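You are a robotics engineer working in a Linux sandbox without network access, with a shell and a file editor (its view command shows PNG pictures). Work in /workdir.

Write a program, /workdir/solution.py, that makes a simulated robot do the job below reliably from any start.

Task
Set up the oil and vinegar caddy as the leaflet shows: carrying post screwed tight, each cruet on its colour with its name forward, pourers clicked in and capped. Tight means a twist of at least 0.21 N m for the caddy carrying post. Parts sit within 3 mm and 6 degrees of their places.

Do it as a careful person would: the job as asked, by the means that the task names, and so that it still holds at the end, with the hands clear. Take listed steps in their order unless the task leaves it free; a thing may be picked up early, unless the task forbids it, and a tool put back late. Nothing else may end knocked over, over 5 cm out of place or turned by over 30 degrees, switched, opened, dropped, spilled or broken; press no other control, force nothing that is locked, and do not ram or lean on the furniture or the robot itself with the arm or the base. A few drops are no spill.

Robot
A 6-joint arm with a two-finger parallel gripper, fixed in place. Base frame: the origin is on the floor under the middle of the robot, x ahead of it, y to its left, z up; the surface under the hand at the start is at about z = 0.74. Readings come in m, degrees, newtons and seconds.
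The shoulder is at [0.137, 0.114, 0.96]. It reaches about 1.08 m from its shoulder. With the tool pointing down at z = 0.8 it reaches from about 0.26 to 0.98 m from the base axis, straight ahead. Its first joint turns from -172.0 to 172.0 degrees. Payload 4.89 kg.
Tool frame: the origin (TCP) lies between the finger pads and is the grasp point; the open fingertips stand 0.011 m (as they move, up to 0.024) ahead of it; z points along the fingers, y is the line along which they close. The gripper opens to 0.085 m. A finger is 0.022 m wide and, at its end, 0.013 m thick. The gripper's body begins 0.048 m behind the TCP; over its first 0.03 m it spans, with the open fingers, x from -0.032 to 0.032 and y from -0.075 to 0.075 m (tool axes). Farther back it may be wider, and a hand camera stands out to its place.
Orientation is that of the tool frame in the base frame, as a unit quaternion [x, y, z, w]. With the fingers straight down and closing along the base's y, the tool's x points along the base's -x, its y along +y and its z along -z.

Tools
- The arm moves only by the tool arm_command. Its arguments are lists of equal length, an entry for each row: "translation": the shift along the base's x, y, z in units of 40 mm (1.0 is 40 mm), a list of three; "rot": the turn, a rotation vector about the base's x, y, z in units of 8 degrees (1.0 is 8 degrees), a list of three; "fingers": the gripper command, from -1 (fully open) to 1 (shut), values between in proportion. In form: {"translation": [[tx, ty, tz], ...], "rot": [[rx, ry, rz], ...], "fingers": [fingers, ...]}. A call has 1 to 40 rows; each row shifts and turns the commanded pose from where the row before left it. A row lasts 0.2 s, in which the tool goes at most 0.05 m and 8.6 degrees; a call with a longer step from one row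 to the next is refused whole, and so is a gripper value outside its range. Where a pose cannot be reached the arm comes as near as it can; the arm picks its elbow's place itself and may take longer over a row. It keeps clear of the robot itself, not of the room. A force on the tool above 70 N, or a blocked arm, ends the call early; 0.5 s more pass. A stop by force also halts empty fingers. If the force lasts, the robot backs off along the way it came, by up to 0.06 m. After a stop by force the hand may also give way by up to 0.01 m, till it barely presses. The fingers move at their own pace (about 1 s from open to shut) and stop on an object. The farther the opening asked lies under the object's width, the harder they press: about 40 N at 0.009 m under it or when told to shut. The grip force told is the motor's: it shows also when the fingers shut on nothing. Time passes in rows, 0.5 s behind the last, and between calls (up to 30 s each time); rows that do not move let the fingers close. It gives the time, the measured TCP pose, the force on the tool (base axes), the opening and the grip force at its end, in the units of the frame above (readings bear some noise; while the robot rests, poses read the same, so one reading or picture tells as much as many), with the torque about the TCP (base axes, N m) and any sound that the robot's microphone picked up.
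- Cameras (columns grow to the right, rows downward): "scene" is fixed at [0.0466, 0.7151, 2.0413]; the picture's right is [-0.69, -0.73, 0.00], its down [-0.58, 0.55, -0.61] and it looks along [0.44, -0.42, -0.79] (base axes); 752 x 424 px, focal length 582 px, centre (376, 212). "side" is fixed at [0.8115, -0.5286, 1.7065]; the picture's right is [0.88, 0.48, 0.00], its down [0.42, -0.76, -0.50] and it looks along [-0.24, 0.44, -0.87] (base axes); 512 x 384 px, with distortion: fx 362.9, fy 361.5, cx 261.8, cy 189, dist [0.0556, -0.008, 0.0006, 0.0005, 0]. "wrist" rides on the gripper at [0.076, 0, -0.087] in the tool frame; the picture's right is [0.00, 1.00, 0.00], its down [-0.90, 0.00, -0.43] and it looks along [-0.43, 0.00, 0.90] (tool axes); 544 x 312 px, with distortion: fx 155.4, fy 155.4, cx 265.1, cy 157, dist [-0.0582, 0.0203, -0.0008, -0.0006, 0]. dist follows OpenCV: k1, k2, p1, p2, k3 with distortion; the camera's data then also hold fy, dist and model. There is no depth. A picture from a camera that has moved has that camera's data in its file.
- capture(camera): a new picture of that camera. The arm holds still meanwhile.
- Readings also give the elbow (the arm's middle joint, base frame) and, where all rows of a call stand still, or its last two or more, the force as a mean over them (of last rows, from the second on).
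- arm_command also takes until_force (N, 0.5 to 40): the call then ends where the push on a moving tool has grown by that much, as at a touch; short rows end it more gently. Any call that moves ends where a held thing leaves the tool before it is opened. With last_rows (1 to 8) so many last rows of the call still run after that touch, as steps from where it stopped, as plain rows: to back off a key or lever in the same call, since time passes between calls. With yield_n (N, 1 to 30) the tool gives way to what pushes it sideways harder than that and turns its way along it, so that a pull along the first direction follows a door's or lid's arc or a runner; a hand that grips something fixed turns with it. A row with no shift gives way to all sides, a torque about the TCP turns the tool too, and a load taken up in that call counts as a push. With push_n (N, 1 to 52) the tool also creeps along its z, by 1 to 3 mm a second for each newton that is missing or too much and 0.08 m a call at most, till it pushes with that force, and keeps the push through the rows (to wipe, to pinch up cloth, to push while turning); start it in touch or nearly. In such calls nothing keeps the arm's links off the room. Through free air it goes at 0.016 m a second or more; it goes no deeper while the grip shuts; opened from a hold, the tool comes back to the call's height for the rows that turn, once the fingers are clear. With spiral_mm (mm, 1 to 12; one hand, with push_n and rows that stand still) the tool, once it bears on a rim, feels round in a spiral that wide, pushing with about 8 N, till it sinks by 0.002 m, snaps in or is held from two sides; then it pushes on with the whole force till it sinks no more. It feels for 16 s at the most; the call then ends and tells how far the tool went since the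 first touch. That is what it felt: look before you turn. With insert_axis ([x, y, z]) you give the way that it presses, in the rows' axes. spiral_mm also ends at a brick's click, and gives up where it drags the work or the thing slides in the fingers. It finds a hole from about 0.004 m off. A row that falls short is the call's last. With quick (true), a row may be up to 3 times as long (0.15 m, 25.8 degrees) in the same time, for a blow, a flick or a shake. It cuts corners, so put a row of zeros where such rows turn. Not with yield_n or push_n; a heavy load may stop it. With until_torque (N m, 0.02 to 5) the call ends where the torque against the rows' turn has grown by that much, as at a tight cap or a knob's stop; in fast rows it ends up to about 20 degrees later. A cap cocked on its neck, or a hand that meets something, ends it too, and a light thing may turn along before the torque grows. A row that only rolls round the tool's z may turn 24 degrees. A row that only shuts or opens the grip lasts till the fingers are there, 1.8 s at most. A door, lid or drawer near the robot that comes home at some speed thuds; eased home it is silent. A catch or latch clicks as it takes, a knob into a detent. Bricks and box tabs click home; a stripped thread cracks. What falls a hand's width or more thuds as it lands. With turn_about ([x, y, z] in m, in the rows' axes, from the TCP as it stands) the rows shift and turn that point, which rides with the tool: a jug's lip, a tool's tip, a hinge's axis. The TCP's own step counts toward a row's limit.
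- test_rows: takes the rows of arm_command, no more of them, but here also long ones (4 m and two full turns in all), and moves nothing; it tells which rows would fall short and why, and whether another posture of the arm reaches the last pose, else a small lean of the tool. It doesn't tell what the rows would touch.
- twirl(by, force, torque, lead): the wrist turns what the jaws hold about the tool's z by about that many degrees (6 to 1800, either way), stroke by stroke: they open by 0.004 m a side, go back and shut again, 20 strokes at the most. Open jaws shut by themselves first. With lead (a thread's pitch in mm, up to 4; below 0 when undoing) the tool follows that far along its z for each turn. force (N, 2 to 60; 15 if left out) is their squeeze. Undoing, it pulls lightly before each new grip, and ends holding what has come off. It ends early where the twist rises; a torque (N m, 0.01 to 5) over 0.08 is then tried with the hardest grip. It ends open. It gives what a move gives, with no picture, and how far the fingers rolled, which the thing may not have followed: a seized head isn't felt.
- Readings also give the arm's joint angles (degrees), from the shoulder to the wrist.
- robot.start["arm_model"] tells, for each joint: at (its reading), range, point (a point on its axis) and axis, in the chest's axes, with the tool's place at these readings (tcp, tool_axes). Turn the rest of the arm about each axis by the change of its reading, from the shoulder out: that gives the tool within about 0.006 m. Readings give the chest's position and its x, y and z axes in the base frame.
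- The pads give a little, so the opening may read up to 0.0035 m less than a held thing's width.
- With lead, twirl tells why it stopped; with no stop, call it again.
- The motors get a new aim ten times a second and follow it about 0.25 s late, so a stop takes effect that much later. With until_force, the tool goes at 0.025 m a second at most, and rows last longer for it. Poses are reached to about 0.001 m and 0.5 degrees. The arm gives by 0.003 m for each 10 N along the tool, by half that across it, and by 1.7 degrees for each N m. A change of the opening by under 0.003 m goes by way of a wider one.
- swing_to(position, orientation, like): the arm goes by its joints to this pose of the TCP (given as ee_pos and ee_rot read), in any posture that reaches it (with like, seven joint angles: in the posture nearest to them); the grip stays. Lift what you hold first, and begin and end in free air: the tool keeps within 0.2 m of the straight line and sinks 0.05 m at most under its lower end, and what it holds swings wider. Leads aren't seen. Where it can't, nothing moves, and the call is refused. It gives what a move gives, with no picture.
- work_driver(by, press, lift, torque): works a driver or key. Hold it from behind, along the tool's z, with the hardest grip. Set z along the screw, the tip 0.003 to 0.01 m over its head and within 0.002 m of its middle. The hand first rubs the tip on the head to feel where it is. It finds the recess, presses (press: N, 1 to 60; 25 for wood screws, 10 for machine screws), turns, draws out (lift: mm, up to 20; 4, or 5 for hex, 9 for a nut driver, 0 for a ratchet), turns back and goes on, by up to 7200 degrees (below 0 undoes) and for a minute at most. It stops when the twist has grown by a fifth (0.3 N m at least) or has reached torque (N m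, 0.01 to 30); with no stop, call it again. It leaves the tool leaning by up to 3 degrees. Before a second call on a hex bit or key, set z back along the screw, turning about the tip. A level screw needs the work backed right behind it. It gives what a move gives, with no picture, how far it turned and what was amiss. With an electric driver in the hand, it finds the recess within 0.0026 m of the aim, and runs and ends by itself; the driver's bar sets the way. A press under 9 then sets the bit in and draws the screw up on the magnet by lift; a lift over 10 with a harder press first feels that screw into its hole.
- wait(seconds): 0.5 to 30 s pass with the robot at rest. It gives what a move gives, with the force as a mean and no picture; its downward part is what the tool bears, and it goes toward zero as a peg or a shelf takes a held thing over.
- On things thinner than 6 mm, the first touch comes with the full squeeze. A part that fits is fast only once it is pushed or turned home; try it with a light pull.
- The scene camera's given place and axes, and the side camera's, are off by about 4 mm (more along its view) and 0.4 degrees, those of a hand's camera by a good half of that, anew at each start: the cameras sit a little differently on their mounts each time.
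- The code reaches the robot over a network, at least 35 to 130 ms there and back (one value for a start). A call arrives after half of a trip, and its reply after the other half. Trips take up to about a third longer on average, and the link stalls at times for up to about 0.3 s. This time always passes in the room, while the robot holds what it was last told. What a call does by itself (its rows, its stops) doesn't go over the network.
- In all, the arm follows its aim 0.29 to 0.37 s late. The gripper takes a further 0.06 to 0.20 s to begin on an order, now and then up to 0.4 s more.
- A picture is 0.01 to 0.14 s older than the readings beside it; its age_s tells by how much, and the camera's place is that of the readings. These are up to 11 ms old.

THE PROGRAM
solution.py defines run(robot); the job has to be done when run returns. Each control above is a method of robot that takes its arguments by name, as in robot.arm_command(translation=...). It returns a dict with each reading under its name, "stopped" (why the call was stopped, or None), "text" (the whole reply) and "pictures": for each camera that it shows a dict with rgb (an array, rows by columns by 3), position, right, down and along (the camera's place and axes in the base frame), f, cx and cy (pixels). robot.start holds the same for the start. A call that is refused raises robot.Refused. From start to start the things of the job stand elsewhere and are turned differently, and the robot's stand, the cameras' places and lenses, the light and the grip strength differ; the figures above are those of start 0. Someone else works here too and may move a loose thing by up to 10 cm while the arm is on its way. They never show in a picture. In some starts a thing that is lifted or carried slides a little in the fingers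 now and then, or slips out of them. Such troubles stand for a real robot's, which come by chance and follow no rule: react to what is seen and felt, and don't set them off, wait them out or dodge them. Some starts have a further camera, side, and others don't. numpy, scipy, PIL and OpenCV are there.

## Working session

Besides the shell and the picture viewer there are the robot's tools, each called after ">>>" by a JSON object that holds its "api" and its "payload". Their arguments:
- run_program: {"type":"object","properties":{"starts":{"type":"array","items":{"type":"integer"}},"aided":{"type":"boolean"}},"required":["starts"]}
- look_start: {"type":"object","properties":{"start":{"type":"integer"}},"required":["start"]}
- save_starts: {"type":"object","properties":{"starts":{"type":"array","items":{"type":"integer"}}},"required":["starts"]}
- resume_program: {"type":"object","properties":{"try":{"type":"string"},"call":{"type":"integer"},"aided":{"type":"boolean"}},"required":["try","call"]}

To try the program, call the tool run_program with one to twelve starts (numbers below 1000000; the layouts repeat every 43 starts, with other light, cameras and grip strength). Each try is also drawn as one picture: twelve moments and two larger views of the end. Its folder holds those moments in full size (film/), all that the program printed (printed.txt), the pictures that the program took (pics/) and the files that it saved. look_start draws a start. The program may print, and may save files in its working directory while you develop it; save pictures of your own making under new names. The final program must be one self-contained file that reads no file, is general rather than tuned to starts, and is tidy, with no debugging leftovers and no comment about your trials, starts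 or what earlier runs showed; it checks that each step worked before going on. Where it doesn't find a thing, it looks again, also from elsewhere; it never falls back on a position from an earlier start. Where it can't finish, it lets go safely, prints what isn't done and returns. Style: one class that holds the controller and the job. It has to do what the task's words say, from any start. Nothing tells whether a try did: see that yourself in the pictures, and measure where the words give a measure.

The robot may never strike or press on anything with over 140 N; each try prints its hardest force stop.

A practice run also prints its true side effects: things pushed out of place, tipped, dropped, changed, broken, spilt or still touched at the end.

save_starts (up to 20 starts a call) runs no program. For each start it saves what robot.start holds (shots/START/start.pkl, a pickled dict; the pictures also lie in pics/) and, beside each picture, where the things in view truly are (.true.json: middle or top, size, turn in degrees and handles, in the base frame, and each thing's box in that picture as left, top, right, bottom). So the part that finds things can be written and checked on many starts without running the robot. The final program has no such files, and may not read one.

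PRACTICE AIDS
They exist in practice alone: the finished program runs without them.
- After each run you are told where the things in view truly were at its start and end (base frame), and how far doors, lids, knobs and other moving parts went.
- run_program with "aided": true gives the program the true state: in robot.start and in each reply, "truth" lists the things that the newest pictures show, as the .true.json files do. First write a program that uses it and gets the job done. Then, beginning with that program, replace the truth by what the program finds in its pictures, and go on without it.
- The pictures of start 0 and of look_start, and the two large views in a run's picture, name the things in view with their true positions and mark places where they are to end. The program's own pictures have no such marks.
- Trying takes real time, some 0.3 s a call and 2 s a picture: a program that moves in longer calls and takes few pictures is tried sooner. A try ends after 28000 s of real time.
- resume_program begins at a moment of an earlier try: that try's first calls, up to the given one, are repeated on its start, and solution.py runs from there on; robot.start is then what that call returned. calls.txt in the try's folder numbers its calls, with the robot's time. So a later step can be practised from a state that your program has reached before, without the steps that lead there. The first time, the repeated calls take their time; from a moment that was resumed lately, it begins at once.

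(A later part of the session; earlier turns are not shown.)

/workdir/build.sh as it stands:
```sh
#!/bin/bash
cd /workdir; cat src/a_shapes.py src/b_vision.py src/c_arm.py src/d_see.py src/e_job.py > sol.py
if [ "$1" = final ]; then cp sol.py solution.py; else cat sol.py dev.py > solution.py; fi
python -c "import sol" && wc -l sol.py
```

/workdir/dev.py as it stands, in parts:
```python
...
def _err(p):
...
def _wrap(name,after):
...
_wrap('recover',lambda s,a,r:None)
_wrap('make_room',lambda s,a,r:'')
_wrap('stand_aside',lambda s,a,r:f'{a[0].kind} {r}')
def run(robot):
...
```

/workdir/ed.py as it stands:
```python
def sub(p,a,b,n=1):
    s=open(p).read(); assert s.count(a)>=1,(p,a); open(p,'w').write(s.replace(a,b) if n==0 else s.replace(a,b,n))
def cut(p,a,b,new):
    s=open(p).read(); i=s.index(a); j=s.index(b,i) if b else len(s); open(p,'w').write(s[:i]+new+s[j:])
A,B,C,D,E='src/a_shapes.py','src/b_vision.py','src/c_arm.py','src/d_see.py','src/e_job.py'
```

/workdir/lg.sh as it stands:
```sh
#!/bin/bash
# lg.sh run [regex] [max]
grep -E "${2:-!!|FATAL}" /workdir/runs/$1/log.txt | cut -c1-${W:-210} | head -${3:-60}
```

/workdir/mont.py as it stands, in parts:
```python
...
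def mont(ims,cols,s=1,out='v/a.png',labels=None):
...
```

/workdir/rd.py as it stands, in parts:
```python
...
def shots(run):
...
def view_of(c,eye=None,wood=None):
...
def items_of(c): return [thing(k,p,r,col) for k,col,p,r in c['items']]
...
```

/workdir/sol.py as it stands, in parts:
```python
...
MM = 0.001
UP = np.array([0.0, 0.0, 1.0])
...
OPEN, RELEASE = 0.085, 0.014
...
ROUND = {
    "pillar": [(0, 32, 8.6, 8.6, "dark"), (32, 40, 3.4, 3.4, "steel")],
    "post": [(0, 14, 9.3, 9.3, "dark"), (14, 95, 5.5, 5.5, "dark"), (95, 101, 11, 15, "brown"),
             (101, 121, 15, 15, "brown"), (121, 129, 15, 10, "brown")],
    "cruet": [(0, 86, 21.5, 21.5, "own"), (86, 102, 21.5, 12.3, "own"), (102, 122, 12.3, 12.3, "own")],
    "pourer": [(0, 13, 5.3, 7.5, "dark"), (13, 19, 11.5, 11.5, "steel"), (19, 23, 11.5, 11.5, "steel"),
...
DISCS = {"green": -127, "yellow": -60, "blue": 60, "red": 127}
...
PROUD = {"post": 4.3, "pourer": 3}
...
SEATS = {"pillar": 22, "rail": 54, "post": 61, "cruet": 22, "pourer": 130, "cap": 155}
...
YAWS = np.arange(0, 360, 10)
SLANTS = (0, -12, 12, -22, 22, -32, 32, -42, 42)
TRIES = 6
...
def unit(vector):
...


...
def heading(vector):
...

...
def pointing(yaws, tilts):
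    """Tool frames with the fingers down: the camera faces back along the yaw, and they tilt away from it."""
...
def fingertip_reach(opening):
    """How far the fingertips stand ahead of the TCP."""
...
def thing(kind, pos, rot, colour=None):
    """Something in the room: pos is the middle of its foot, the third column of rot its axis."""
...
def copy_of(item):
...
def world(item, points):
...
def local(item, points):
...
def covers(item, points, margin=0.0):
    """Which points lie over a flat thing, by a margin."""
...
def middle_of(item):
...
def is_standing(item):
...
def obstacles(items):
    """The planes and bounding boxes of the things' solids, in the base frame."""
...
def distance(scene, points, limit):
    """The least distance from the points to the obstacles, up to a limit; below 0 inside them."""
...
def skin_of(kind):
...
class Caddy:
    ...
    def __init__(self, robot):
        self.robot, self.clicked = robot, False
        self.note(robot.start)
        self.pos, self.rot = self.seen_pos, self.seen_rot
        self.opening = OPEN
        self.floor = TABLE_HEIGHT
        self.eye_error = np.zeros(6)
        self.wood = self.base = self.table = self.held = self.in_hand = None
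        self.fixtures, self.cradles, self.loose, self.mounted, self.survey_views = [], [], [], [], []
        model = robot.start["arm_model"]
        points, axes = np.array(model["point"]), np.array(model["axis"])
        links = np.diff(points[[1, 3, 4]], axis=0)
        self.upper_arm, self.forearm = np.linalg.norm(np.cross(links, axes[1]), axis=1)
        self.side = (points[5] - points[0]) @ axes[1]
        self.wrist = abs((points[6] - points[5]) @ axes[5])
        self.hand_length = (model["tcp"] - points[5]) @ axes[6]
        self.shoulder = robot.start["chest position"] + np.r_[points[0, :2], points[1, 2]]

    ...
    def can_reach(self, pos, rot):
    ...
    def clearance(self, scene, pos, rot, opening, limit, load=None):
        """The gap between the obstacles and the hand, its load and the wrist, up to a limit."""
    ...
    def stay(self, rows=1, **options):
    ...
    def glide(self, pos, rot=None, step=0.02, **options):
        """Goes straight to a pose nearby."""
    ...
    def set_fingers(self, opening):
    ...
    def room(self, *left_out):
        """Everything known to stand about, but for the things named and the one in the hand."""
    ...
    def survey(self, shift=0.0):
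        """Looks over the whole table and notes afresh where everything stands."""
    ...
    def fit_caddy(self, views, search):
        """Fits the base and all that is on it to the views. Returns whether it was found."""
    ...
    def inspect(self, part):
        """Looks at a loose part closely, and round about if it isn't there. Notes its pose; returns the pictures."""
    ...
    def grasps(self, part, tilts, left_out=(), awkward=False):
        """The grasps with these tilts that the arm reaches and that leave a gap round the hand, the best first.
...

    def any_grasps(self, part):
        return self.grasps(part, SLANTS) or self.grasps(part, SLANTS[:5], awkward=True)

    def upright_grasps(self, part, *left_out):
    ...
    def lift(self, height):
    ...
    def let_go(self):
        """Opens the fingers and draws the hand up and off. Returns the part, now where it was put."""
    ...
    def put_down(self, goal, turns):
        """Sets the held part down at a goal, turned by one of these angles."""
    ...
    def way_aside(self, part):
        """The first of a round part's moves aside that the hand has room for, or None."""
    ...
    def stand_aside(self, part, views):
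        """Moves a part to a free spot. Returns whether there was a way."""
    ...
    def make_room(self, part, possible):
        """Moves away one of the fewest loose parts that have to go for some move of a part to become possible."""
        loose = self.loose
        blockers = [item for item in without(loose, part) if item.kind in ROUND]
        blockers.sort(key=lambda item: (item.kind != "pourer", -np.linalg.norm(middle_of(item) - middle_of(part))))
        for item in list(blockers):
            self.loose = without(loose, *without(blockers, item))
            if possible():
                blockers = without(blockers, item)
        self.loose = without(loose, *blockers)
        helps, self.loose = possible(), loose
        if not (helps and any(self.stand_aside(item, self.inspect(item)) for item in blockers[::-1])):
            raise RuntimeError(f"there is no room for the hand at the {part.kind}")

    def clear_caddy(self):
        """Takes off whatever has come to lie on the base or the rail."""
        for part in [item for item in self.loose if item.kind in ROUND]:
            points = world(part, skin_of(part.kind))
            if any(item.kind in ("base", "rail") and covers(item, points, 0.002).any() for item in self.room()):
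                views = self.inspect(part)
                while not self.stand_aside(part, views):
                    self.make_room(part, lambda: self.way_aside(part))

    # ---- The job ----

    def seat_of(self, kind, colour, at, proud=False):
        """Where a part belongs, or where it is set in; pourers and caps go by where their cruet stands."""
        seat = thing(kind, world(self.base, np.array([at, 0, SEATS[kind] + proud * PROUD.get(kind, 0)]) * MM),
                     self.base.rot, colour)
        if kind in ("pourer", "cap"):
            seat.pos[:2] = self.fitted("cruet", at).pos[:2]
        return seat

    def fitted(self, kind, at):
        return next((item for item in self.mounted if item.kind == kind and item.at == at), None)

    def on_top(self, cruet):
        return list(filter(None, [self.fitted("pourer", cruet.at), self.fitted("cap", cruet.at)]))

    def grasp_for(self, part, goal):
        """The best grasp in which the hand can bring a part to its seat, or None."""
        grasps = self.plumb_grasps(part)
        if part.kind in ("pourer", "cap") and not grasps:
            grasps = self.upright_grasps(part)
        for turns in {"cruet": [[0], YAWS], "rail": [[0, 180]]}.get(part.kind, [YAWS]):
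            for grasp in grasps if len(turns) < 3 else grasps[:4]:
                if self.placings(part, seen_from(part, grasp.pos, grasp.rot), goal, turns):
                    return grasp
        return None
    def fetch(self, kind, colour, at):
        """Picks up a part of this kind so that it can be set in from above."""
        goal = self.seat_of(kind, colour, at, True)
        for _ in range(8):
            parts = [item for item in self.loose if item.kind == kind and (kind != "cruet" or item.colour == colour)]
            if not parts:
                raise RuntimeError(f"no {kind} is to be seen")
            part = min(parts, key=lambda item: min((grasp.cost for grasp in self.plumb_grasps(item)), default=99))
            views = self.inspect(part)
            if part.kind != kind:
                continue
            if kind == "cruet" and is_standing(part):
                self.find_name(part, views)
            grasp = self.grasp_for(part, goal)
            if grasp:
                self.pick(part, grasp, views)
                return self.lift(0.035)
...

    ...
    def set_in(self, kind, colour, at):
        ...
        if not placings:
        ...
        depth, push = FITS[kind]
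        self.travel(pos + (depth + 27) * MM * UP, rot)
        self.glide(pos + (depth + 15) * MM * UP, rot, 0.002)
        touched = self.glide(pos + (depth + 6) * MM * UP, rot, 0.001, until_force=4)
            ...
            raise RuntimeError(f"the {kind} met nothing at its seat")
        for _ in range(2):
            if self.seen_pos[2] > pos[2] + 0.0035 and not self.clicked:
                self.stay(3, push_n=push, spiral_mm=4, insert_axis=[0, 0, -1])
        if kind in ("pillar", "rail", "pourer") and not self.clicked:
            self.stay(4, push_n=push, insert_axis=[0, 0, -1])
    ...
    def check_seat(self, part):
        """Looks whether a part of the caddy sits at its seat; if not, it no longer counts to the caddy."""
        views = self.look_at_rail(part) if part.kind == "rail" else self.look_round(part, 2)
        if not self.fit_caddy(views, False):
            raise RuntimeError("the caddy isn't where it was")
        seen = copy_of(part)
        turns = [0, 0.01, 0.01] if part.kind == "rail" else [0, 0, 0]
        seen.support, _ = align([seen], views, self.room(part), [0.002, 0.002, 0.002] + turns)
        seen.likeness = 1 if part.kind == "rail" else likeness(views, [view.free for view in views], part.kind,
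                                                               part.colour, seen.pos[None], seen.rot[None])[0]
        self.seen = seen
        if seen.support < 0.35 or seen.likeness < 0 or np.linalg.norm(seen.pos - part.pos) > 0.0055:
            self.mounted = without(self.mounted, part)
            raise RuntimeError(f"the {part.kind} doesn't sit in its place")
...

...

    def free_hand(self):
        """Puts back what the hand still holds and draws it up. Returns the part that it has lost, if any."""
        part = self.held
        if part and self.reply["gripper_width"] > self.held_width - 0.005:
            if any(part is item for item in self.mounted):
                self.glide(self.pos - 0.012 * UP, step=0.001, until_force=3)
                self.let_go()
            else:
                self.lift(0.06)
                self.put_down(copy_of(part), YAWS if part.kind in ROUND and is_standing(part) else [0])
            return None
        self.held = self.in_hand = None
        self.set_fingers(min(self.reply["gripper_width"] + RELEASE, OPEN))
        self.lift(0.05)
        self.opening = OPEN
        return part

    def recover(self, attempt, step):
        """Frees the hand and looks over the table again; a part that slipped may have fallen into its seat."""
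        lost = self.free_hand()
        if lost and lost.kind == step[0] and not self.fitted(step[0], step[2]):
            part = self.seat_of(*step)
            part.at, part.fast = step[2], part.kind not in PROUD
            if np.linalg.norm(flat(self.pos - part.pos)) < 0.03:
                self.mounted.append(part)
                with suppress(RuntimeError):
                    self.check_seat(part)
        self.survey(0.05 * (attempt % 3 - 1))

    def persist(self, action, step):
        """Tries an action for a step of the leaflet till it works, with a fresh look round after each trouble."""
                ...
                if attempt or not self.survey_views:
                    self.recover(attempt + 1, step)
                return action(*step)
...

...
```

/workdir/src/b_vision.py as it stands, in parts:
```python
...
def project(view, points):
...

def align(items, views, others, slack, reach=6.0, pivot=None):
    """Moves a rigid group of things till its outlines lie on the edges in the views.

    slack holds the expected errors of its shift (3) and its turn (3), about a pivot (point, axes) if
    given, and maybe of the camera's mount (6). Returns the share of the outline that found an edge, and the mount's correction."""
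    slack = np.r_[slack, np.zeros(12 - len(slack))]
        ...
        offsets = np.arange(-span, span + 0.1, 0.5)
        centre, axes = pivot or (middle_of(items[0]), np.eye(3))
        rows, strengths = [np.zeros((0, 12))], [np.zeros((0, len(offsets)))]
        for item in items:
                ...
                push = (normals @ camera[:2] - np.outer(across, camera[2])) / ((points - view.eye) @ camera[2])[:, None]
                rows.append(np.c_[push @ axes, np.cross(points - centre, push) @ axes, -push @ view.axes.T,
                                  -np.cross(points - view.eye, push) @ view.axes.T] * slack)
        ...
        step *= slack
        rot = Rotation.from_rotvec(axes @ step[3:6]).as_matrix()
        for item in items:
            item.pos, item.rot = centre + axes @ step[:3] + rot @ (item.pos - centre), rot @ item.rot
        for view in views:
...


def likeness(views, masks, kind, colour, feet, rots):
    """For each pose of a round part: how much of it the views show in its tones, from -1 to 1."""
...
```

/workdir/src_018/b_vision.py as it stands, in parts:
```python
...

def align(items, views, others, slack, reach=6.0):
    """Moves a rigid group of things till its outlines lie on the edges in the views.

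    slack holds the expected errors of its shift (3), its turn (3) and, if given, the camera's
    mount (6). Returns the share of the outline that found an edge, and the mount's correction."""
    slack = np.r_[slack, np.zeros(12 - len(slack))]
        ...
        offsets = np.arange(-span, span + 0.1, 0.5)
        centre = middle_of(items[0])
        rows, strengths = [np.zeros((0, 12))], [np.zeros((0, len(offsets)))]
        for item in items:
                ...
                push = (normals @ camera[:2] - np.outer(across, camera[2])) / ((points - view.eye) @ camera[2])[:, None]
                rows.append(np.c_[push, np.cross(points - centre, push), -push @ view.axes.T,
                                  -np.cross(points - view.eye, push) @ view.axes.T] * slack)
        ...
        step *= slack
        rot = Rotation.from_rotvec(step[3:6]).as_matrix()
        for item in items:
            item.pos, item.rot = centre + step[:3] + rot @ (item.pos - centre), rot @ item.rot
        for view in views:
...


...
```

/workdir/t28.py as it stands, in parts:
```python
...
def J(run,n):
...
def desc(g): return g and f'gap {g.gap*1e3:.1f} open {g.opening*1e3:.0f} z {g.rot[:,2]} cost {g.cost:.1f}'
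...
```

```bash
cd /workdir && python3 - <<'E'
from ed import *
sub(B,"def align(items, views, others, slack, reach=6.0, pivot=None):","def align(items, views, others, slack, reach=6.0):")
sub(B,'''    slack holds the expected errors of its shift (3) and its turn (3), about a pivot (point, axes) if
    given, and maybe of the camera's mount (6). Returns''','''    slack holds the expected errors of its shift (3), its turn (3) and, if given, the camera's
    mount (6). Returns''')
sub(B,"        centre, axes = pivot or (middle_of(items[0]), np.eye(3))\n","        centre = middle_of(items[0])\n")
sub(B,"rows.append(np.c_[push @ axes, np.cross(points - centre, push) @ axes, -push @ view.axes.T,","rows.append(np.c_[push, np.cross(points - centre, push), -push @ view.axes.T,")
sub(B,"rot = Rotation.from_rotvec(axes @ step[3:6]).as_matrix()","rot = Rotation.from_rotvec(step[3:6]).as_matrix()")
sub(B,"centre + axes @ step[:3] + rot @ (item.pos - centre)","centre + step[:3] + rot @ (item.pos - centre)")
E
python3 - <<'E'
import re,glob,collections
C=collections.Counter(); 
for f in sorted(glob.glob('/workdir/runs/01[6-9]_*/log.txt')+glob.glob('/workdir/runs/020_*/log.txt')):
    sp=[]
    for l in open(f):
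        if 'spiral' in l: sp.append(re.search(r'w [\d.]+ (.*)',l)[1])
        m=re.search(r"\] set_in \('(\w+)'",l) or re.search(r"the (\w+) doesn't go in",l)
        if m:
            C[m[1],len(sp),'!!' in l]+=1
            if sp and m[1]!='cap': print(f[14:-8],m[1],'!!' in l,sp)
            sp=[]
print(sorted(C.items()))
E
```

```text
017_start0 pillar False ['the tool went since the first touch: [-0.001, -0.0009, 0.0] | stopped in row 3: it sank and bears again, or is held from two sides']
017_start0 pillar False ['the tool went since the first touch: [0.0005, -0.0015, 0.0] | stopped in row 3: it sank and bears again, or is held from two sides']
017_start0 rail False ['the tool went since the first touch: [0.0016, -0.0008, 0.0] | stopped in row 3: it sank and bears again, or is held from two sides']
017_start4 pillar False ['the tool went since the first touch: [-0.0031, 0.0017, -0.0006] | stopped in row 3: it sank and bears again, or is held from two sides']
017_start4 rail False ['the tool went since the first touch: [0.0, -0.0006, -0.0039] | stopped in row 3: it sank and bears again, or is held from two sides']
018_start1 rail False ['went: [-0.0012, -0.0014, -0.0039] | sank']
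018_start1 post False ['went: [-0.0016, -0.0008, -0.0004] | sank']
018_start1 cruet False ['went: [-0.0046, -0.0059, 0.0006]']
018_start1 cruet False ['went: [0.0043, -0.0024, -0.0001]']
018_start16 pillar False ['went: [0.0002, -0.0011, 0.0001] | sank']
018_start16 pillar False ['went: [-0.0022, -0.0002, -0.0002] | sank']
018_start2 pillar False ['went: [-0.0005, -0.0003, 0.0001] | sank']
018_start2 cruet False ['went: [-0.0008, -0.0002, -0.037] | sank']
018_start4 pillar False ['went: [-0.0019, -0.0003, 0.0] | sank']
019_start0 pillar False ['went: [-0.0013, -0.0012, 0.0] | sank']
019_start0 pillar False ['went: [0.0001, 0.0006, 0.0001] | sank']
019_start0 rail False ['went: [-0.0001, -0.0025, 0.0] | sank']
019_start16 pillar False ['went: [-0.0012, -0.0005, 0.0] | sank']
019_start16 rail False ['went: [-0.0021, 0.0013, -0.004] | sank']
019_start2 pillar False ['went: [-0.0011, -0.0001, 0.0001] | sank']
019_start2 rail False ['went: [-0.0026, 0.0039, -0.0002] | sank']
019_start2 cruet False ['went: [0.0002, 0.0021, -0.0367] | sank']
019_start25 pillar False ['went: [-0.0007, -0.0011, 0.0] | sank']
020_start16 rail False ['went: [-0.0031, 0.0007, 0.0008] | sank']
020_start23 pillar False ['went: [-0.0015, -0.0003, -0.0129] | sank']
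020_start26 post False ['went: [0.002, 0.002, -0.0069] | sank']
020_start29 pillar False ['went: [0.0005, -0.002, 0.0001] | sank']
020_start29 rail False ['went: [-0.0034, 0.0005, -0.004] | sank']
020_start30 pillar False ['went: [-0.0069, -0.003, -0.0005]']
020_start30 pillar False ['went: [-0.0072, -0.0015, -0.0002]']
020_start5 pillar False ['went: [0.0012, 0.0013, -0.0003] | sank']
020_start5 post False ['went: [0.0006, 0.002, -0.0071] | sank']
020_start5 cruet True ['went: [0.0003, -0.0042, -0.002]', 'went: [-0.0025, -0.0022, -0.0016]']
[(('cap', 0, False), 17), (('cap', 2, True), 3), (('cruet', 0, False), 50), (('cruet', 1, False), 4), (('cruet', 2, True), 1), (('pillar', 0, False), 21), (('pillar', 1, False), 17), (('post', 0, False), 12), (('post', 1, False), 3), (('pourer', 0, False), 40), (('rail', 0, False), 9), (('rail', 1, False), 8)]
```

```bash
cd /workdir && for r in 020_start30 020_start29 020_start23 019_start2 018_start1; do W=170 ./lg.sh $r '.' 400 | grep -E "^\[.*\]      \.|set_in \(" | awk '/set_in \(.(post)/{exit}1' | grep -v "'until_force': 4} .* w [0-9.]* $" | cut -c1-175; done; W=170 ./lg.sh 018_start1 '.' 400 | grep -B3 -A2 -E "went: \[(-0.0046|0.0043)"
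```

```text
[90|38]      .  {'until_force': 4} [728.9 337.9 808.5] F [3.4, -1.8, -1.2] w 0.0179 stopped in row 12: touch
[91|38]      .  {'push_n': 10, 'spiral_mm': 4, 'insert_axis': [0, 0, -1]} [722.1 335.  797.2] F [-2.3, 6.8, 8.2] w 0.0179 went: [-0.0069, -0.003, -0.0005]
[92|38]      .  {'push_n': 10, 'insert_axis': [0, 0, -1]} [722.  334.9 797.2] F [-0.1, 5.8, 9.4] w 0.0179 
[95|38] set_in ('pillar', None, -168) click False fast True base@[724.5 170.8 775.1] t0 L0.00 S0.00 err[ 0.5  0.8 -0.9] t0 dyaw 0.4
[118|44]      .  {'until_force': 4} [720.4   0.  804.2] F [-2.3, -2.4, 0.7] w 0.0175 stopped in row 13: touch
[119|44]      .  {'push_n': 10, 'spiral_mm': 4, 'insert_axis': [0, 0, -1]} [714.   -1.7 794.5] F [2.5, -5.8, 7.7] w 0.0175 went: [-0.0072, -0.0015, -0.0002]
[120|44]      .  {'push_n': 10, 'insert_axis': [0, 0, -1]} [713.9  -1.7 794.5] F [3.0, -5.6, 9.4] w 0.0175 
[123|44] set_in ('pillar', None, 168) click False fast True base@[720.4 168.6 775.1] t0 L0.00 S0.00 err[-0.6  0.6 -0.9] t0 dyaw -0.2
[146|50]      .  {'until_force': 4} [716.9 167.9 809.8] F [0.1, 0.7, -0.1] w 0.0578 stopped in row 27: touch
[147|50]      .  {'push_n': 10, 'insert_axis': [0, 0, -1]} [716.9 167.8 809.8] F [1.8, 1.7, 8.5] w 0.0578 
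[150|50] set_in ('rail', None, 0) click False fast True base@[717.7 167.2 775.1] t0 L0.00 S0.00 err[-0.3  1.2 -0.9] t0 dyaw -0.4
[173|56]      .  {'until_force': 4} [716.8 166.6 927.9] F [2.2, -1.5, -2.6] w 0.0298 stopped in row 15: touch
[174|56]      . twirl {'by': 1800, 'force': 15, 'torque': 0.32, 'lead': 1.0} [717.  166.5 926.1] F [-0.2, 0.8, -1.2] w 0.0444 fingers rolled: 1050.0 | strokes: 7
[176|56]      . twirl {'by': 1800, 'force': 15, 'torque': 0.32, 'lead': 1.0} [717.  166.4 925.3] F [-1.3, -0.1, 0.4] w 0.0444 fingers rolled: 407.0 | strokes: 5 | stopped
[179|56]      .  {'until_torque': 0.32} [717.  166.4 925.4] F [0.5, -0.1, 0.5] w 0.0295 stopped in row 3: the torque grew by the amount asked
[90|38]      .  {'until_force': 4} [583.3 201.1 808.8] F [-0.1, -1.4, -0.2] w 0.018 stopped in row 11: touch
[91|38]      .  {'push_n': 10, 'spiral_mm': 4, 'insert_axis': [0, 0, -1]} [583.7 199.2 797.7] F [0.3, -0.4, 0.2] w 0.018 went: [0.0005, -0.002, 0.0001] | sank
[92|38]      .  {'push_n': 10, 'insert_axis': [0, 0, -1]} [583.7 199.4 797.6] F [-2.3, -0.1, 10.1] w 0.018 
[95|38] set_in ('pillar', None, -168) click False fast True base@[604.4  35.  775.7] t0 L0.00 S0.00 err[ 0.4  1.  -0.3] t0 dyaw 0.2
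[118|44]      .  {'until_force': 4} [ 624.3 -132.8  798.7] F [0.3, 0.1, 0.5] w 0.0182 stopped in row 24: touch
[119|44]      .  {'push_n': 10, 'insert_axis': [0, 0, -1]} [ 624.3 -132.8  798.6] F [-1.4, 0.5, 9.6] w 0.0182 
[122|44] set_in ('pillar', None, 168) click False fast True base@[604.9  34.  775.7] t0 L0.00 S0.00 err[ 0.9  1.  -0.3] t0 dyaw 0.2
[145|50]      .  {'until_force': 4} [605.5  34.4 826.4] F [-1.1, 0.0, -0.6] w 0.058 stopped in row 9: touch
[146|50]      .  {'push_n': 10, 'spiral_mm': 4, 'insert_axis': [0, 0, -1]} [601.8  35.5 809. ] F [-0.7, 0.4, 0.9] w 0.058 went: [-0.0034, 0.0005, -0.004] | sank
[147|50]      .  {'push_n': 10, 'insert_axis': [0, 0, -1]} [602.   35.2 809. ] F [-1.5, 0.5, 7.8] w 0.058 
[150|50] set_in ('rail', None, 0) click False fast True base@[605.   34.5 775.7] t0 L0.00 S0.00 err[ 1.   1.5 -0.3] t0 dyaw -0.1
[83|34]      .  {'until_force': 2} [681.6 434.  766.2] F [0.4, 0.3, 0.4] w 0.0293 stopped in row 25: touch
[105|38]      .  {'until_force': 4} [618.7 200.1 797. ] F [-0.1, -0.1, 0.8] w 0.0177 stopped in row 22: touch
[106|38]      .  {'push_n': 10, 'insert_axis': [0, 0, -1]} [618.7 200.2 796.9] F [-2.6, 0.3, 9.6] w 0.0177 
[109|38] set_in ('pillar', None, -168) click False fast True base@[622.9  32.2 775.4] t0 L0.00 S0.00 err[ 0.9  0.2 -0.6] t0 dyaw 0.2
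[132|44]      .  {'until_force': 4} [ 625.9 -135.2  810.8] F [-0.3, -0.3, -0.3] w 0.018 stopped in row 9: touch
[133|44]      .  {'push_n': 10, 'spiral_mm': 4, 'insert_axis': [0, 0, -1]} [ 624.6 -136.   797.3] F [-0.5, 0.4, 0.0] w 0.018 went: [-0.0015, -0.0003, -0.0129] | sank
[134|44]      .  {'push_n': 10, 'insert_axis': [0, 0, -1]} [ 624.5 -136.   797.3] F [-3.1, 1.5, 9.6] w 0.018 
[137|44] set_in ('pillar', None, 168) click False fast True base@[622.9  31.9 775.4] t0 L0.00 S0.00 err[ 0.9 -0.1 -0.6] t0 dyaw 0.1
[160|50]      .  {'until_force': 4} [622.8  32.5 811.2] F [-0.1, 0.2, -1.1] w 0.0581 stopped in row 25: touch
[161|50]      .  {'push_n': 10, 'insert_axis': [0, 0, -1]} [622.8  32.6 810. ] F [-2.8, 0.7, 9.1] w 0.0581 
[164|50] set_in ('rail', None, 0) click False fast True base@[622.4  32.1 775.4] t0 L0.00 S0.00 err[ 0.4  0.1 -0.6] t0 dyaw -0.0
[186|56]      .  {'until_force': 2} [648.7 468.2 764.6] F [-0.1, -0.2, -0.1] w 0.0291 stopped in row 27: touch
[207|60]      .  {'until_force': 2} [660.9 523.7 858.5] F [-0.4, 0.5, 0.6] w 0.0298 stopped in row 26: touch
[229|64]      .  {'until_force': 4} [622.3  31.8 929.2] F [2.5, -0.2, 0.1] w 0.0299 stopped in row 16: touch
[230|64]      . twirl {'by': 1800, 'force': 15, 'torque': 0.32, 'lead': 1.0} [621.7  31.8 927.5] F [-0.6, 0.4, 0.2] w 0.0446 fingers rolled: 1050.0 | strokes: 7
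[232|64]      . twirl {'by': 1800, 'force': 15, 'torque': 0.32, 'lead': 1.0} [621.9  31.8 927.2] F [-0.1, -0.5, 0.7] w 0.0443 fingers rolled: 410.0 | strokes: 5 | stopped
[235|64]      .  {'until_torque': 0.32} [621.9  31.8 927.2] F [0.4, -0.1, 0.2] w 0.0294 stopped in row 4: the torque grew by the amount asked
[187|82]      .  {'until_force': 2} [840.9 -50.6 859.2] F [-1.0, 0.6, 0.2] w 0.0294 stopped in row 27: touch
[209|86]      .  {'until_force': 4} [ 316.2 -457.5  797.6] F [-0.5, -0.3, -0.6] w 0.0179 stopped in row 22: touch
[210|86]      .  {'push_n': 10, 'insert_axis': [0, 0, -1]} [ 316.2 -457.6  797.6] F [-2.3, 2.3, 9.5] w 0.0179 
[213|86] set_in ('pillar', None, -168) click False fast True base@[ 434.5 -337.3  775.8] t0 L0.00 S0.00 err[ 1.5 -0.3 -0.2] t0 dyaw -0.4
[236|92]      .  {'until_force': 4} [ 551.4 -217.4  810.1] F [-0.7, -0.9, -0.3] w 0.018 stopped in row 11: touch
[237|92]      .  {'push_n': 10, 'spiral_mm': 4, 'insert_axis': [0, 0, -1]} [ 549.6 -217.7  797.5] F [0.0, 0.5, 0.0] w 0.018 went: [-0.0011, -0.0001, 0.0001] | sank
[238|92]      .  {'push_n': 10, 'insert_axis': [0, 0, -1]} [ 549.8 -217.7  797.3] F [-0.7, 2.1, 10.2] w 0.018 
[241|92] set_in ('pillar', None, 168) click False fast True base@[ 434.7 -337.   775.8] t0 L0.00 S0.00 err[ 1.7 -0.  -0.2] t0 dyaw -0.4
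[264|98]      .  {'until_force': 4} [ 434.6 -336.5  826. ] F [-0.9, -0.3, -1.6] w 0.058 stopped in row 11: touch
[265|98]      .  {'push_n': 10, 'spiral_mm': 4, 'insert_axis': [0, 0, -1]} [ 432.  -332.8  809.1] F [-0.6, 0.5, 0.4] w 0.058 went: [-0.0026, 0.0039, -0.0002] | sank
[266|98]      .  {'push_n': 10, 'insert_axis': [0, 0, -1]} [ 432.  -332.8  809.1] F [-1.2, 0.9, 7.6] w 0.058 
[269|98] set_in ('rail', None, 0) click False fast True base@[ 434.2 -336.8  775.8] t0 L0.00 S0.00 err[ 1.2  0.2 -0.2] t0 dyaw -0.5
[292|104]      .  {'until_force': 4} [ 433.2 -334.2  928.6] F [-1.2, -0.3, -1.3] w 0.0298 stopped in row 15: touch
[293|104]      . twirl {'by': 1800, 'force': 15, 'torque': 0.32, 'lead': 1.0} [ 432.  -333.2  926.8] F [0.1, -0.1, 0.1] w 0.0445 fingers rolled: 1050.0 | strokes: 7
[295|104]      . twirl {'by': 1800, 'force': 15, 'torque': 0.32, 'lead': 1.0} [ 432.4 -333.5  926.8] F [-0.1, 0.2, -0.6] w 0.0445 fingers rolled: 406.0 | strokes: 5 | sto
[298|104]      .  {'until_torque': 0.32} [ 432.4 -333.5  926.9] F [0.1, -0.5, -0.1] w 0.0297 stopped in row 3: the torque grew by the amount asked
[81|34]      .  {'until_force': 4} [690.7 273.1 798.1] F [-0.5, -0.5, -0.2] w 0.018 stopped in row 23: touch
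[82|34]      .  {'push_n': 10} [690.8 273.1 798.1] F [-2.7, -0.6, 8.3] w 0.018 
[85|34] set_in ('pillar', None, -168) miss 0.2 fast True base@[688.9 106.1 775.8] t0 L0.00 S0.00 err[-1.1  1.1 -0.2] t0 dyaw -0.0
[108|40]      .  {'until_force': 4} [686.1 -62.1 798.5] F [0.4, -0.1, 0.6] w 0.018 stopped in row 25: touch
[109|40]      .  {'push_n': 10} [686.  -62.1 798.5] F [-0.2, -0.5, 8.2] w 0.018 
[112|40] set_in ('pillar', None, 168) miss -0.2 fast True base@[689.  106.1 775.8] t0 L0.00 S0.00 err[-1.   1.1 -0.2] t0 dyaw -0.0
[135|46]      .  {'until_force': 4} [689.  108.1 821.8] F [4.0, -0.9, -1.9] w 0.0578 stopped in row 17: touch
[136|46]      .  {'push_n': 10, 'spiral_mm': 4} [687.6 106.4 810.9] F [0.0, 0.4, -0.5] w 0.0578 went: [-0.0012, -0.0014, -0.0039] | sank
[137|46]      .  {'push_n': 10} [687.7 106.5 810.9] F [-1.7, 0.2, 8.9] w 0.0578 
[140|46] set_in ('rail', None, 0) miss 0.2 fast True base@[688.5 106.2 775.8] t0 L0.00 S0.00 err[-1.5  1.2 -0.2] t0 dyaw -0.1
[163|52]      .  {'until_force': 4} [688.4 105.4 934.8] F [0.3, 0.1, -1.4] w 0.0296 stopped in row 12: touch
[164|52]      .  {'push_n': 8, 'spiral_mm': 4} [686.3 103.9 929.2] F [-0.7, 0.5, 1.9] w 0.0296 went: [-0.0016, -0.0008, -0.0004] | sank
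[165|52]      . twirl {'by': 1800, 'force': 15, 'torque': 0.32, 'lead': 1.0} [686.9 104.2 927.3] F [-1.0, -0.1, -0.9] w 0.0446 fingers rolled: 1050.0 | strokes: 7
[166|52]      . twirl {'by': 1800, 'force': 15, 'torque': 0.32, 'lead': 1.0} [686.8 104.2 927.4] F [0.4, 0.1, -1.0] w 0.0446 fingers rolled: 407.0 | strokes: 5 | stopped:
[265|71] pick cruet gap 12 tilt 0 w 24.8 F 41.7 inhand [  1.6   0.  125.9]
[269|72]    held cruet-yellow@[774.5 141.9 967.9] t12 L0.00 S0.00 err[-1.5 -0.1 -0.1] t12 dyaw 0.5
[273|72]      .  {'until_force': 4} [687.8 167.6 925.1] F [-0.6, 0.0, -1.2] w 0.0248 stopped in row 11: touch
[274|72]      .  {'push_n': 8, 'spiral_mm': 4} [683.  161.3 889.1] F [7.1, 0.9, 6.9] w 0.0247 went: [-0.0046, -0.0059, 0.0006]
[277|72] set_in ('cruet', 'yellow', -60) miss 1.4 fast True base@[688.1 105.4 775.8] t0 L0.00 S0.00 err[ 1.1  1.4 -0.2] t0 dyaw -0.1
[281|74] check_seat off [-2.6 -2.9  0.6] cruet-yellow@[686.6 162.5 822.8] t0 L0.77 S0.93 err[-1.4  0.5 -0.2] t0 dyaw 3.1
--
[344|90] pick cruet gap 12 tilt 0 w 25.0 F 42.0 inhand [ -0.5   0.  127.4]
[348|91]    held cruet-red@[774.3  29.5 968.6] t12 L0.00 S0.00 err[-0.7  0.5 -0.4] t12 dyaw -1.4
[352|91]      .  {'until_force': 4} [684.4 -22.5 924.7] F [-0.1, -0.6, -1.5] w 0.025 stopped in row 13: touch
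[353|91]      .  {'push_n': 8, 'spiral_mm': 4} [688.6 -24.6 889. ] F [-2.1, 1.0, 9.1] w 0.0243 went: [0.0043, -0.0024, -0.0001]
[356|91] set_in ('cruet', 'red', 127) miss -0.2 fast True base@[688.  105.7 775.8] t0 L0.00 S0.00 err[ 1.   1.7 -0.2] t0 dyaw -0.1
[360|93] check_seat off [ 0.2 -1.9 -1.8] cruet-red@[685.7 -23.2 822.8] t0 L0.62 S0.78 err[-1.3  0.8 -0.2] t0 dyaw 1.6
```

```bash
cd /workdir && python3 - <<'E'
from ed import *
sub(E,'''        for _ in range(2):
            if self.seen_pos[2] > pos[2] + 0.0035 and not self.clicked:
                self.stay(3, push_n=push, spiral_mm=4, insert_axis=[0, 0, -1])
''','''        for rows, search in ((3 + depth // 3, {}), (3, {"spiral_mm": 4}), (3, {"spiral_mm": 4})):
            if self.seen_pos[2] > pos[2] + 0.0035 and not self.clicked:
                self.stay(rows, push_n=push, insert_axis=[0, 0, -1], **search)
''')
sub(E,'''    def any_grasps(self, part):
        return self.grasps(part, SLANTS) or self.grasps(part, SLANTS[:5], awkward=True)
''','''    def any_grasps(self, part):
        return self.grasps(part, SLANTS) or self.grasps(part, SLANTS[:5], awkward=True)
''')
sub(E,'''        if not (helps and any(self.stand_aside(item, self.inspect(item)) for item in blockers[::-1])):
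            raise RuntimeError(f"there is no room for the hand at the {part.kind}")
''','''        if not (helps and any(self.stand_aside(item, self.inspect(item)) for item in blockers[::-1])):
            self.roll_clear(part)

    def way_to_roll(self, part):
        """The direction in which a lying part has the least way to roll till the hand has room at it, or None."""
        scene, across = obstacles(self.room(part)), unit(np.cross(UP, part.rot[:, 2]))
        ways = [] if is_standing(part) else [across, -across]
        for travel in np.arange(0.01, 0.1, 0.01):
            poses = [(way, thing(part.kind, part.pos + travel * way + 2 * MM * UP, part.rot)) for way in ways]
            poses = [(way, pose) for way, pose in poses if covers(self.table, middle_of(pose), 0.04)
                     and distance(scene, world(pose, skin_of(part.kind)), 0.01) > 0]
            ways = [way for way, _ in poses]
            for way, pose in poses:
                if self.grasps(pose, SLANTS[:5], [part]):
                    return way
        return ways[0] if ways else None

    def roll_clear(self, part):
        """Rolls a lying part a little way under the shut fingertips, off whatever keeps the hand from it."""
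        way, scene = self.way_to_roll(part), obstacles(self.room(part))
        low, high, radius = np.array(max(ROUND[part.kind], key=lambda section: min(section[2:4]))[:3]) * MM
        top = world(part, UP * (low + high) / 2) + (radius + fingertip_reach(0)) * UP
        for lead, rot in [] if way is None else product((-0.007, -0.003, 0.001, 0.005),
                                                        pointing(heading(way) + np.array([0, 180]), 0)):
            start, end = top + lead * way, top + (0.02 - lead) * way
            if all(self.can_reach(pos, rot) and self.clearance(scene, pos, rot, 0, 0.01) > 0.002 for pos in (start, end)):
                self.opening = 0.0
                self.travel(start + 0.05 * UP, rot)
                self.glide(start + 0.02 * UP, rot, 0.003)
                if self.glide(start - 0.004 * UP, rot, 0.001, until_force=2):
                    self.glide(self.pos + end - start, rot, 0.002, push_n=3)
                self.lift(0.045)
                self.opening = OPEN
                part.pos = part.pos + (end - start) / 2
                return
        raise RuntimeError(f"there is no room for the hand at the {part.kind}")
''')
sub(E,'''                views = self.inspect(part)
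                while not self.stand_aside(part, views):
                    self.make_room(part, lambda: self.way_aside(part))
''','''                for _ in range(TRIES):
                    if self.stand_aside(part, self.inspect(part)):
                        break
                    self.make_room(part, lambda: self.way_aside(part))
''')
sub(E,'''        for _ in range(8):
            parts = [item''','''        for _ in range(12):
            parts = [item''')
sub('dev.py',"_wrap('make_room',lambda s,a,r:'')","_wrap('make_room',lambda s,a,r:'')\n_wrap('roll_clear',lambda s,a,r:_err(a[0]))")
E
./build.sh; cat > t39.py <<'E'
from t28 import *
j=J('020_start29',55); p=[i for i in j.loose if i.kind=='post'][0]
j.pos=np.array([.6,0,1.1]); j.reply=dict(gripper_width=.085)
for k in range(5):
    t0=time.time(); w=j.way_aside(p); print('aside',w and (desc(w[0]),w[1].pos,w[1].rot[:,2]),time.time()-t0)
    if w: break
    j.travel=j.glide=j.lift=lambda *a,**k:print('   ',a[0],k) or True
    j.roll_clear(p); print(local(j.base,middle_of(p))*1e3,time.time()-t0)
E
python3 t39.py
```

```text
1731 sol.py
aside None 1.8932032585144043
    [0.64 0.14 0.84] {}
    [0.64 0.14 0.81] {}
    [0.64 0.14 0.79] {'until_force': 2}
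    [0.63 0.   1.1 ] {'push_n': 3}
    0.045 {}
[-49.47  73.5   13.19] 2.3983585834503174
aside ('gap 2.2 open 39 z [-0.21 -0.02 -0.98] cost 1.8', array([0.7 , 0.26, 0.75]), array([ 0.27, -0.96,  0.02])) 4.092360734939575
```

```bash
cd /workdir && python3 - <<'E'
from ed import *
cut(E,"    def roll_clear(self, part):","    def clear_caddy",'''    def rolls(self, part):
        """Strokes (start, end, tool frame) of the shut fingertips over a lying part that roll it toward more room."""
        way, scene = self.way_to_roll(part), obstacles(self.room(part))
        if way is not None:
            low, high, radius = np.array(max(ROUND[part.kind], key=lambda section: min(section[2:4]))[:3]) * MM
            top = world(part, UP * (low + high) / 2) + (radius + fingertip_reach(0)) * UP
            for lead, rot in product((-0.007, -0.003, 0.001, 0.005), pointing(heading(way) + np.array([0, 180]), 0)):
                ends = top + np.outer([lead, 0.02 - lead], way)
                if all(self.can_reach(pos, rot) and self.clearance(scene, pos, rot, 0, 0.01) > 0.002 for pos in ends):
                    yield *ends, rot

    def roll_clear(self, part):
        """Rolls a lying part a little way off whatever keeps the hand from it."""
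        start, end, rot = next(self.rolls(part), [None] * 3)
        if rot is None:
            raise RuntimeError(f"there is no room for the hand at the {part.kind}")
        self.opening = 0.0
        self.travel(start + 0.05 * UP, rot)
        self.glide(start + 0.02 * UP, rot, 0.003)
        if self.glide(start - 0.004 * UP, rot, 0.001, until_force=2):
            self.glide(self.pos + end - start, rot, 0.002, push_n=3)
            part.pos = part.pos + (end - start) / 2
        self.lift(0.045)
        self.opening = OPEN

''')
E
./build.sh; python3 t39.py | tail -2; cat > t40.py <<'E'
from rd import *
import glob,collections
R=collections.defaultdict(list)
nxt={'cruet':'pourer','pourer':'cap'}
def test(part,views,room):
    seen=copy_of(part); s,_=align([seen],views,room,[.002,.002,.002,0,0,0])
    return s,likeness(views,[v.free for v in views],part.kind,part.colour,seen.pos[None],seen.rot[None])[0],*((seen.pos-part.pos)*1e3)
for run in sorted(glob.glob('runs/01[89]_*')+glob.glob('runs/020_*')):
    G=collections.defaultdict(list)
    for c in shots(run[5:]):
        if 'check_seat' in c['who'] and c['subject'][0]!='rail' and abs(c['items'][0][3]@c['items'][0][3].T-np.eye(3)).max()<.02: G[c['subject'][4]].append(c)
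    for n,cs in G.items():
        k,col,p,r,_=cs[0]['subject']; views=[view_of(c) for c in cs]; room=items_of(cs[0]); part=thing(k,p,np.eye(3),col)
        for i in room: i.rot=Rotation.from_matrix(i.rot).as_matrix()
        R[k,1].append(test(part,views,[i for i in room if not(i.kind==k and np.linalg.norm(i.pos-p)<.002)]))
        if k in nxt: R[nxt[k],0].append(test(thing(nxt[k],p+(SEATS[nxt[k]]-SEATS[k])*MM*UP,np.eye(3),col),views,room))
        if k=='post':
            for c_,at in list(DISCS.items())[1:3]: R['cruet',0].append(test(thing('cruet',world(room[0],np.array([at,0,22])*MM),np.eye(3),c_),views,room))
        if k=='pillar' and local(room[0],p)[0]<0: R['pillar',0].append(test(thing('pillar',world(room[0],np.array([168,0,22])*MM),np.eye(3)),views,room))
for k in sorted(R):
    a=np.array(R[k]); print(k,len(a),'S',np.percentile(a[:,0],[0,10,50,90,100]),'L',np.percentile(a[:,1],[0,10,50,90,100]),'dz',np.percentile(a[:,4],[0,50,100]))
E
python3 t40.py
```

```text
1736 sol.py
[-49.47  73.5   13.19] 1.9143788814544678
aside ('gap 2.2 open 39 z [-0.21 -0.02 -0.98] cost 1.8', array([0.7 , 0.26, 0.75]), array([ 0.27, -0.96,  0.02])) 3.543689012527466
('cap', 0) 46 S [0.11 0.21 0.35 0.44 0.48] L [-0.57 -0.28 -0.03  0.18  0.45] dz [-5.47  3.2   9.5 ]
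('cap', 1) 23 S [0.52 0.57 0.69 0.77 0.82] L [0.34 0.45 0.85 0.87 0.87] dz [0.77 1.9  4.34]
('cruet', 0) 28 S [0.17 0.19 0.28 0.37 0.4 ] L [-0.35 -0.29 -0.08  0.05  0.16] dz [-3.31 -0.79  4.69]
('cruet', 1) 52 S [0.71 0.82 0.88 0.96 0.99] L [0.35 0.5  0.62 0.78 0.83] dz [-2.1   0.14  1.29]
('pillar', 0) 16 S [0.   0.   0.   0.35 0.47] L [-0.61 -0.36  0.    0.    0.  ] dz [0.   0.   2.32]
('pillar', 1) 32 S [0.75 0.93 0.99 1.   1.  ] L [0.27 0.28 0.53 0.63 0.64] dz [-1.96  0.2   0.66]
('post', 1) 14 S [0.66 0.67 0.79 0.87 0.89] L [0.52 0.52 0.65 0.69 0.69] dz [-0.42  0.72  1.22]
('pourer', 0) 52 S [0.21 0.26 0.38 0.51 0.69] L [-0.87 -0.81 -0.52 -0.12  0.07] dz [-6.19 -3.17  2.94]
('pourer', 1) 46 S [0.51 0.68 0.74 0.84 0.88] L [0.53 0.58 0.64 0.79 0.85] dz [0.26 1.07 2.23]
```

```bash
cd /workdir && cat >> t40.py <<'E'
print()
for k in sorted(R):
    a=np.array(R[k]); a=a[np.linalg.norm(a[:,2:],axis=1)<5.5]; s=np.sort(a[:,0]+a[:,1]); print(k,len(a),s[:6] if k[1] else s[-6:])
from mont import mont
ims=[]
for want in (1,0):
    a=np.array(R['cap',want]); o=np.argsort((a[:,0]+a[:,1])*(1 if want else -1))[:6]
    for i in o:
        for v in K[want][i][1]:
            u=project(v,middle_of(K[want][i][0])[None])[0]; ims.append(cv2.getRectSubPix(v.rgb,(60,60),tuple(map(float,u))))
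mont(ims,6,4)
E
sed -i "s/^nxt=/K={0:[],1:[]}\nnxt=/; s/^        if k in nxt:/        if k=='cap': K[1].append((part,views))\n        if k=='pourer': K[0].append((thing('cap',p+.025*UP,np.eye(3)),views))\n        if k in nxt:/" t40.py; python3 t40.py | tail -9
```

```text
('cap', 0) 27 [0.54 0.55 0.59 0.61 0.71 0.77]
('cap', 1) 23 [0.97 1.06 1.09 1.14 1.19 1.35]
('cruet', 0) 28 [0.32 0.32 0.33 0.33 0.35 0.5 ]
('cruet', 1) 52 [1.21 1.25 1.27 1.34 1.35 1.35]
('pillar', 0) 16 [0.   0.   0.   0.   0.1  0.12]
('pillar', 1) 31 [1.26 1.27 1.27 1.28 1.29 1.3 ]
('post', 1) 14 [1.27 1.35 1.35 1.36 1.36 1.39]
('pourer', 0) 36 [0.26 0.27 0.27 0.28 0.37 0.75]
('pourer', 1) 46 [1.18 1.2  1.26 1.27 1.28 1.28]
```

```bash
cd /workdir && python3 - <<'E'
from ed import *
sub(E,'''        seen.likeness = 1 if part.kind == "rail" else likeness(views, [view.free for view in views], part.kind,
                                                               part.colour, seen.pos[None], seen.rot[None])[0]
        self.seen = seen
        if seen.support < 0.35 or seen.likeness < 0 or np.linalg.norm(seen.pos - part.pos) > 0.0055:
''','''        seen.likeness = 0.45 if part.kind == "rail" else likeness(views, [view.free for view in views], part.kind,
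                                                                  part.colour, seen.pos[None], seen.rot[None])[0]
        self.seen = seen
        if seen.support + seen.likeness < 0.85 or np.linalg.norm(seen.pos - part.pos) > 0.0055:
''')
sub(E,'''        self.travel(pos + (depth + 27) * MM * UP, rot)
''','''        self.begun.add((kind, at))
        self.travel(pos + (depth + 27) * MM * UP, rot)
''')
sub(C,"        self.robot, self.clicked = robot, False\n","        self.robot, self.clicked, self.begun = robot, False, set()\n")
cut(E,"    def free_hand(self):","    def persist",'''    def free_hand(self):
        """Puts back what the hand still holds and draws it up."""
        part = self.held
        if not part or self.reply["gripper_width"] < self.held_width - 0.005:
            self.held = self.in_hand = None
            self.set_fingers(min(self.reply["gripper_width"] + RELEASE, OPEN))
            self.lift(0.05)
            self.opening = OPEN
        elif any(part is item for item in self.mounted):
            self.glide(self.pos - 0.012 * UP, step=0.001, until_force=3)
            self.let_go()
        else:
            self.lift(0.06)
            self.put_down(copy_of(part), YAWS if part.kind in ROUND and is_standing(part) else [0])

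    def recover(self, attempt, kind, colour, at):
        """Frees the hand and looks over the table again; a part that was on its way may be in its seat after all."""
        self.free_hand()
        if (kind, at) in self.begun and not self.fitted(kind, at):
            part = self.seat_of(kind, colour, at)
            part.at, part.fast = at, kind not in PROUD
            self.mounted.append(part)
            with suppress(RuntimeError):
                self.check_seat(part)
        self.survey(0.05 * (attempt % 3 - 1))

''')
sub(E,"self.recover(attempt + 1, step)","self.recover(attempt + 1, *step)")
sub(E,'''        if not self.fit_caddy(views, False):
            raise RuntimeError("the caddy isn't where it was")
        seen = copy_of(part)''','''        if not self.fit_caddy(views, False):
            raise RuntimeError("the caddy isn't where it was")
        seen = copy_of(part)''')
E
./build.sh && python3 -c "import solution"
```

```text
1734 sol.py
```

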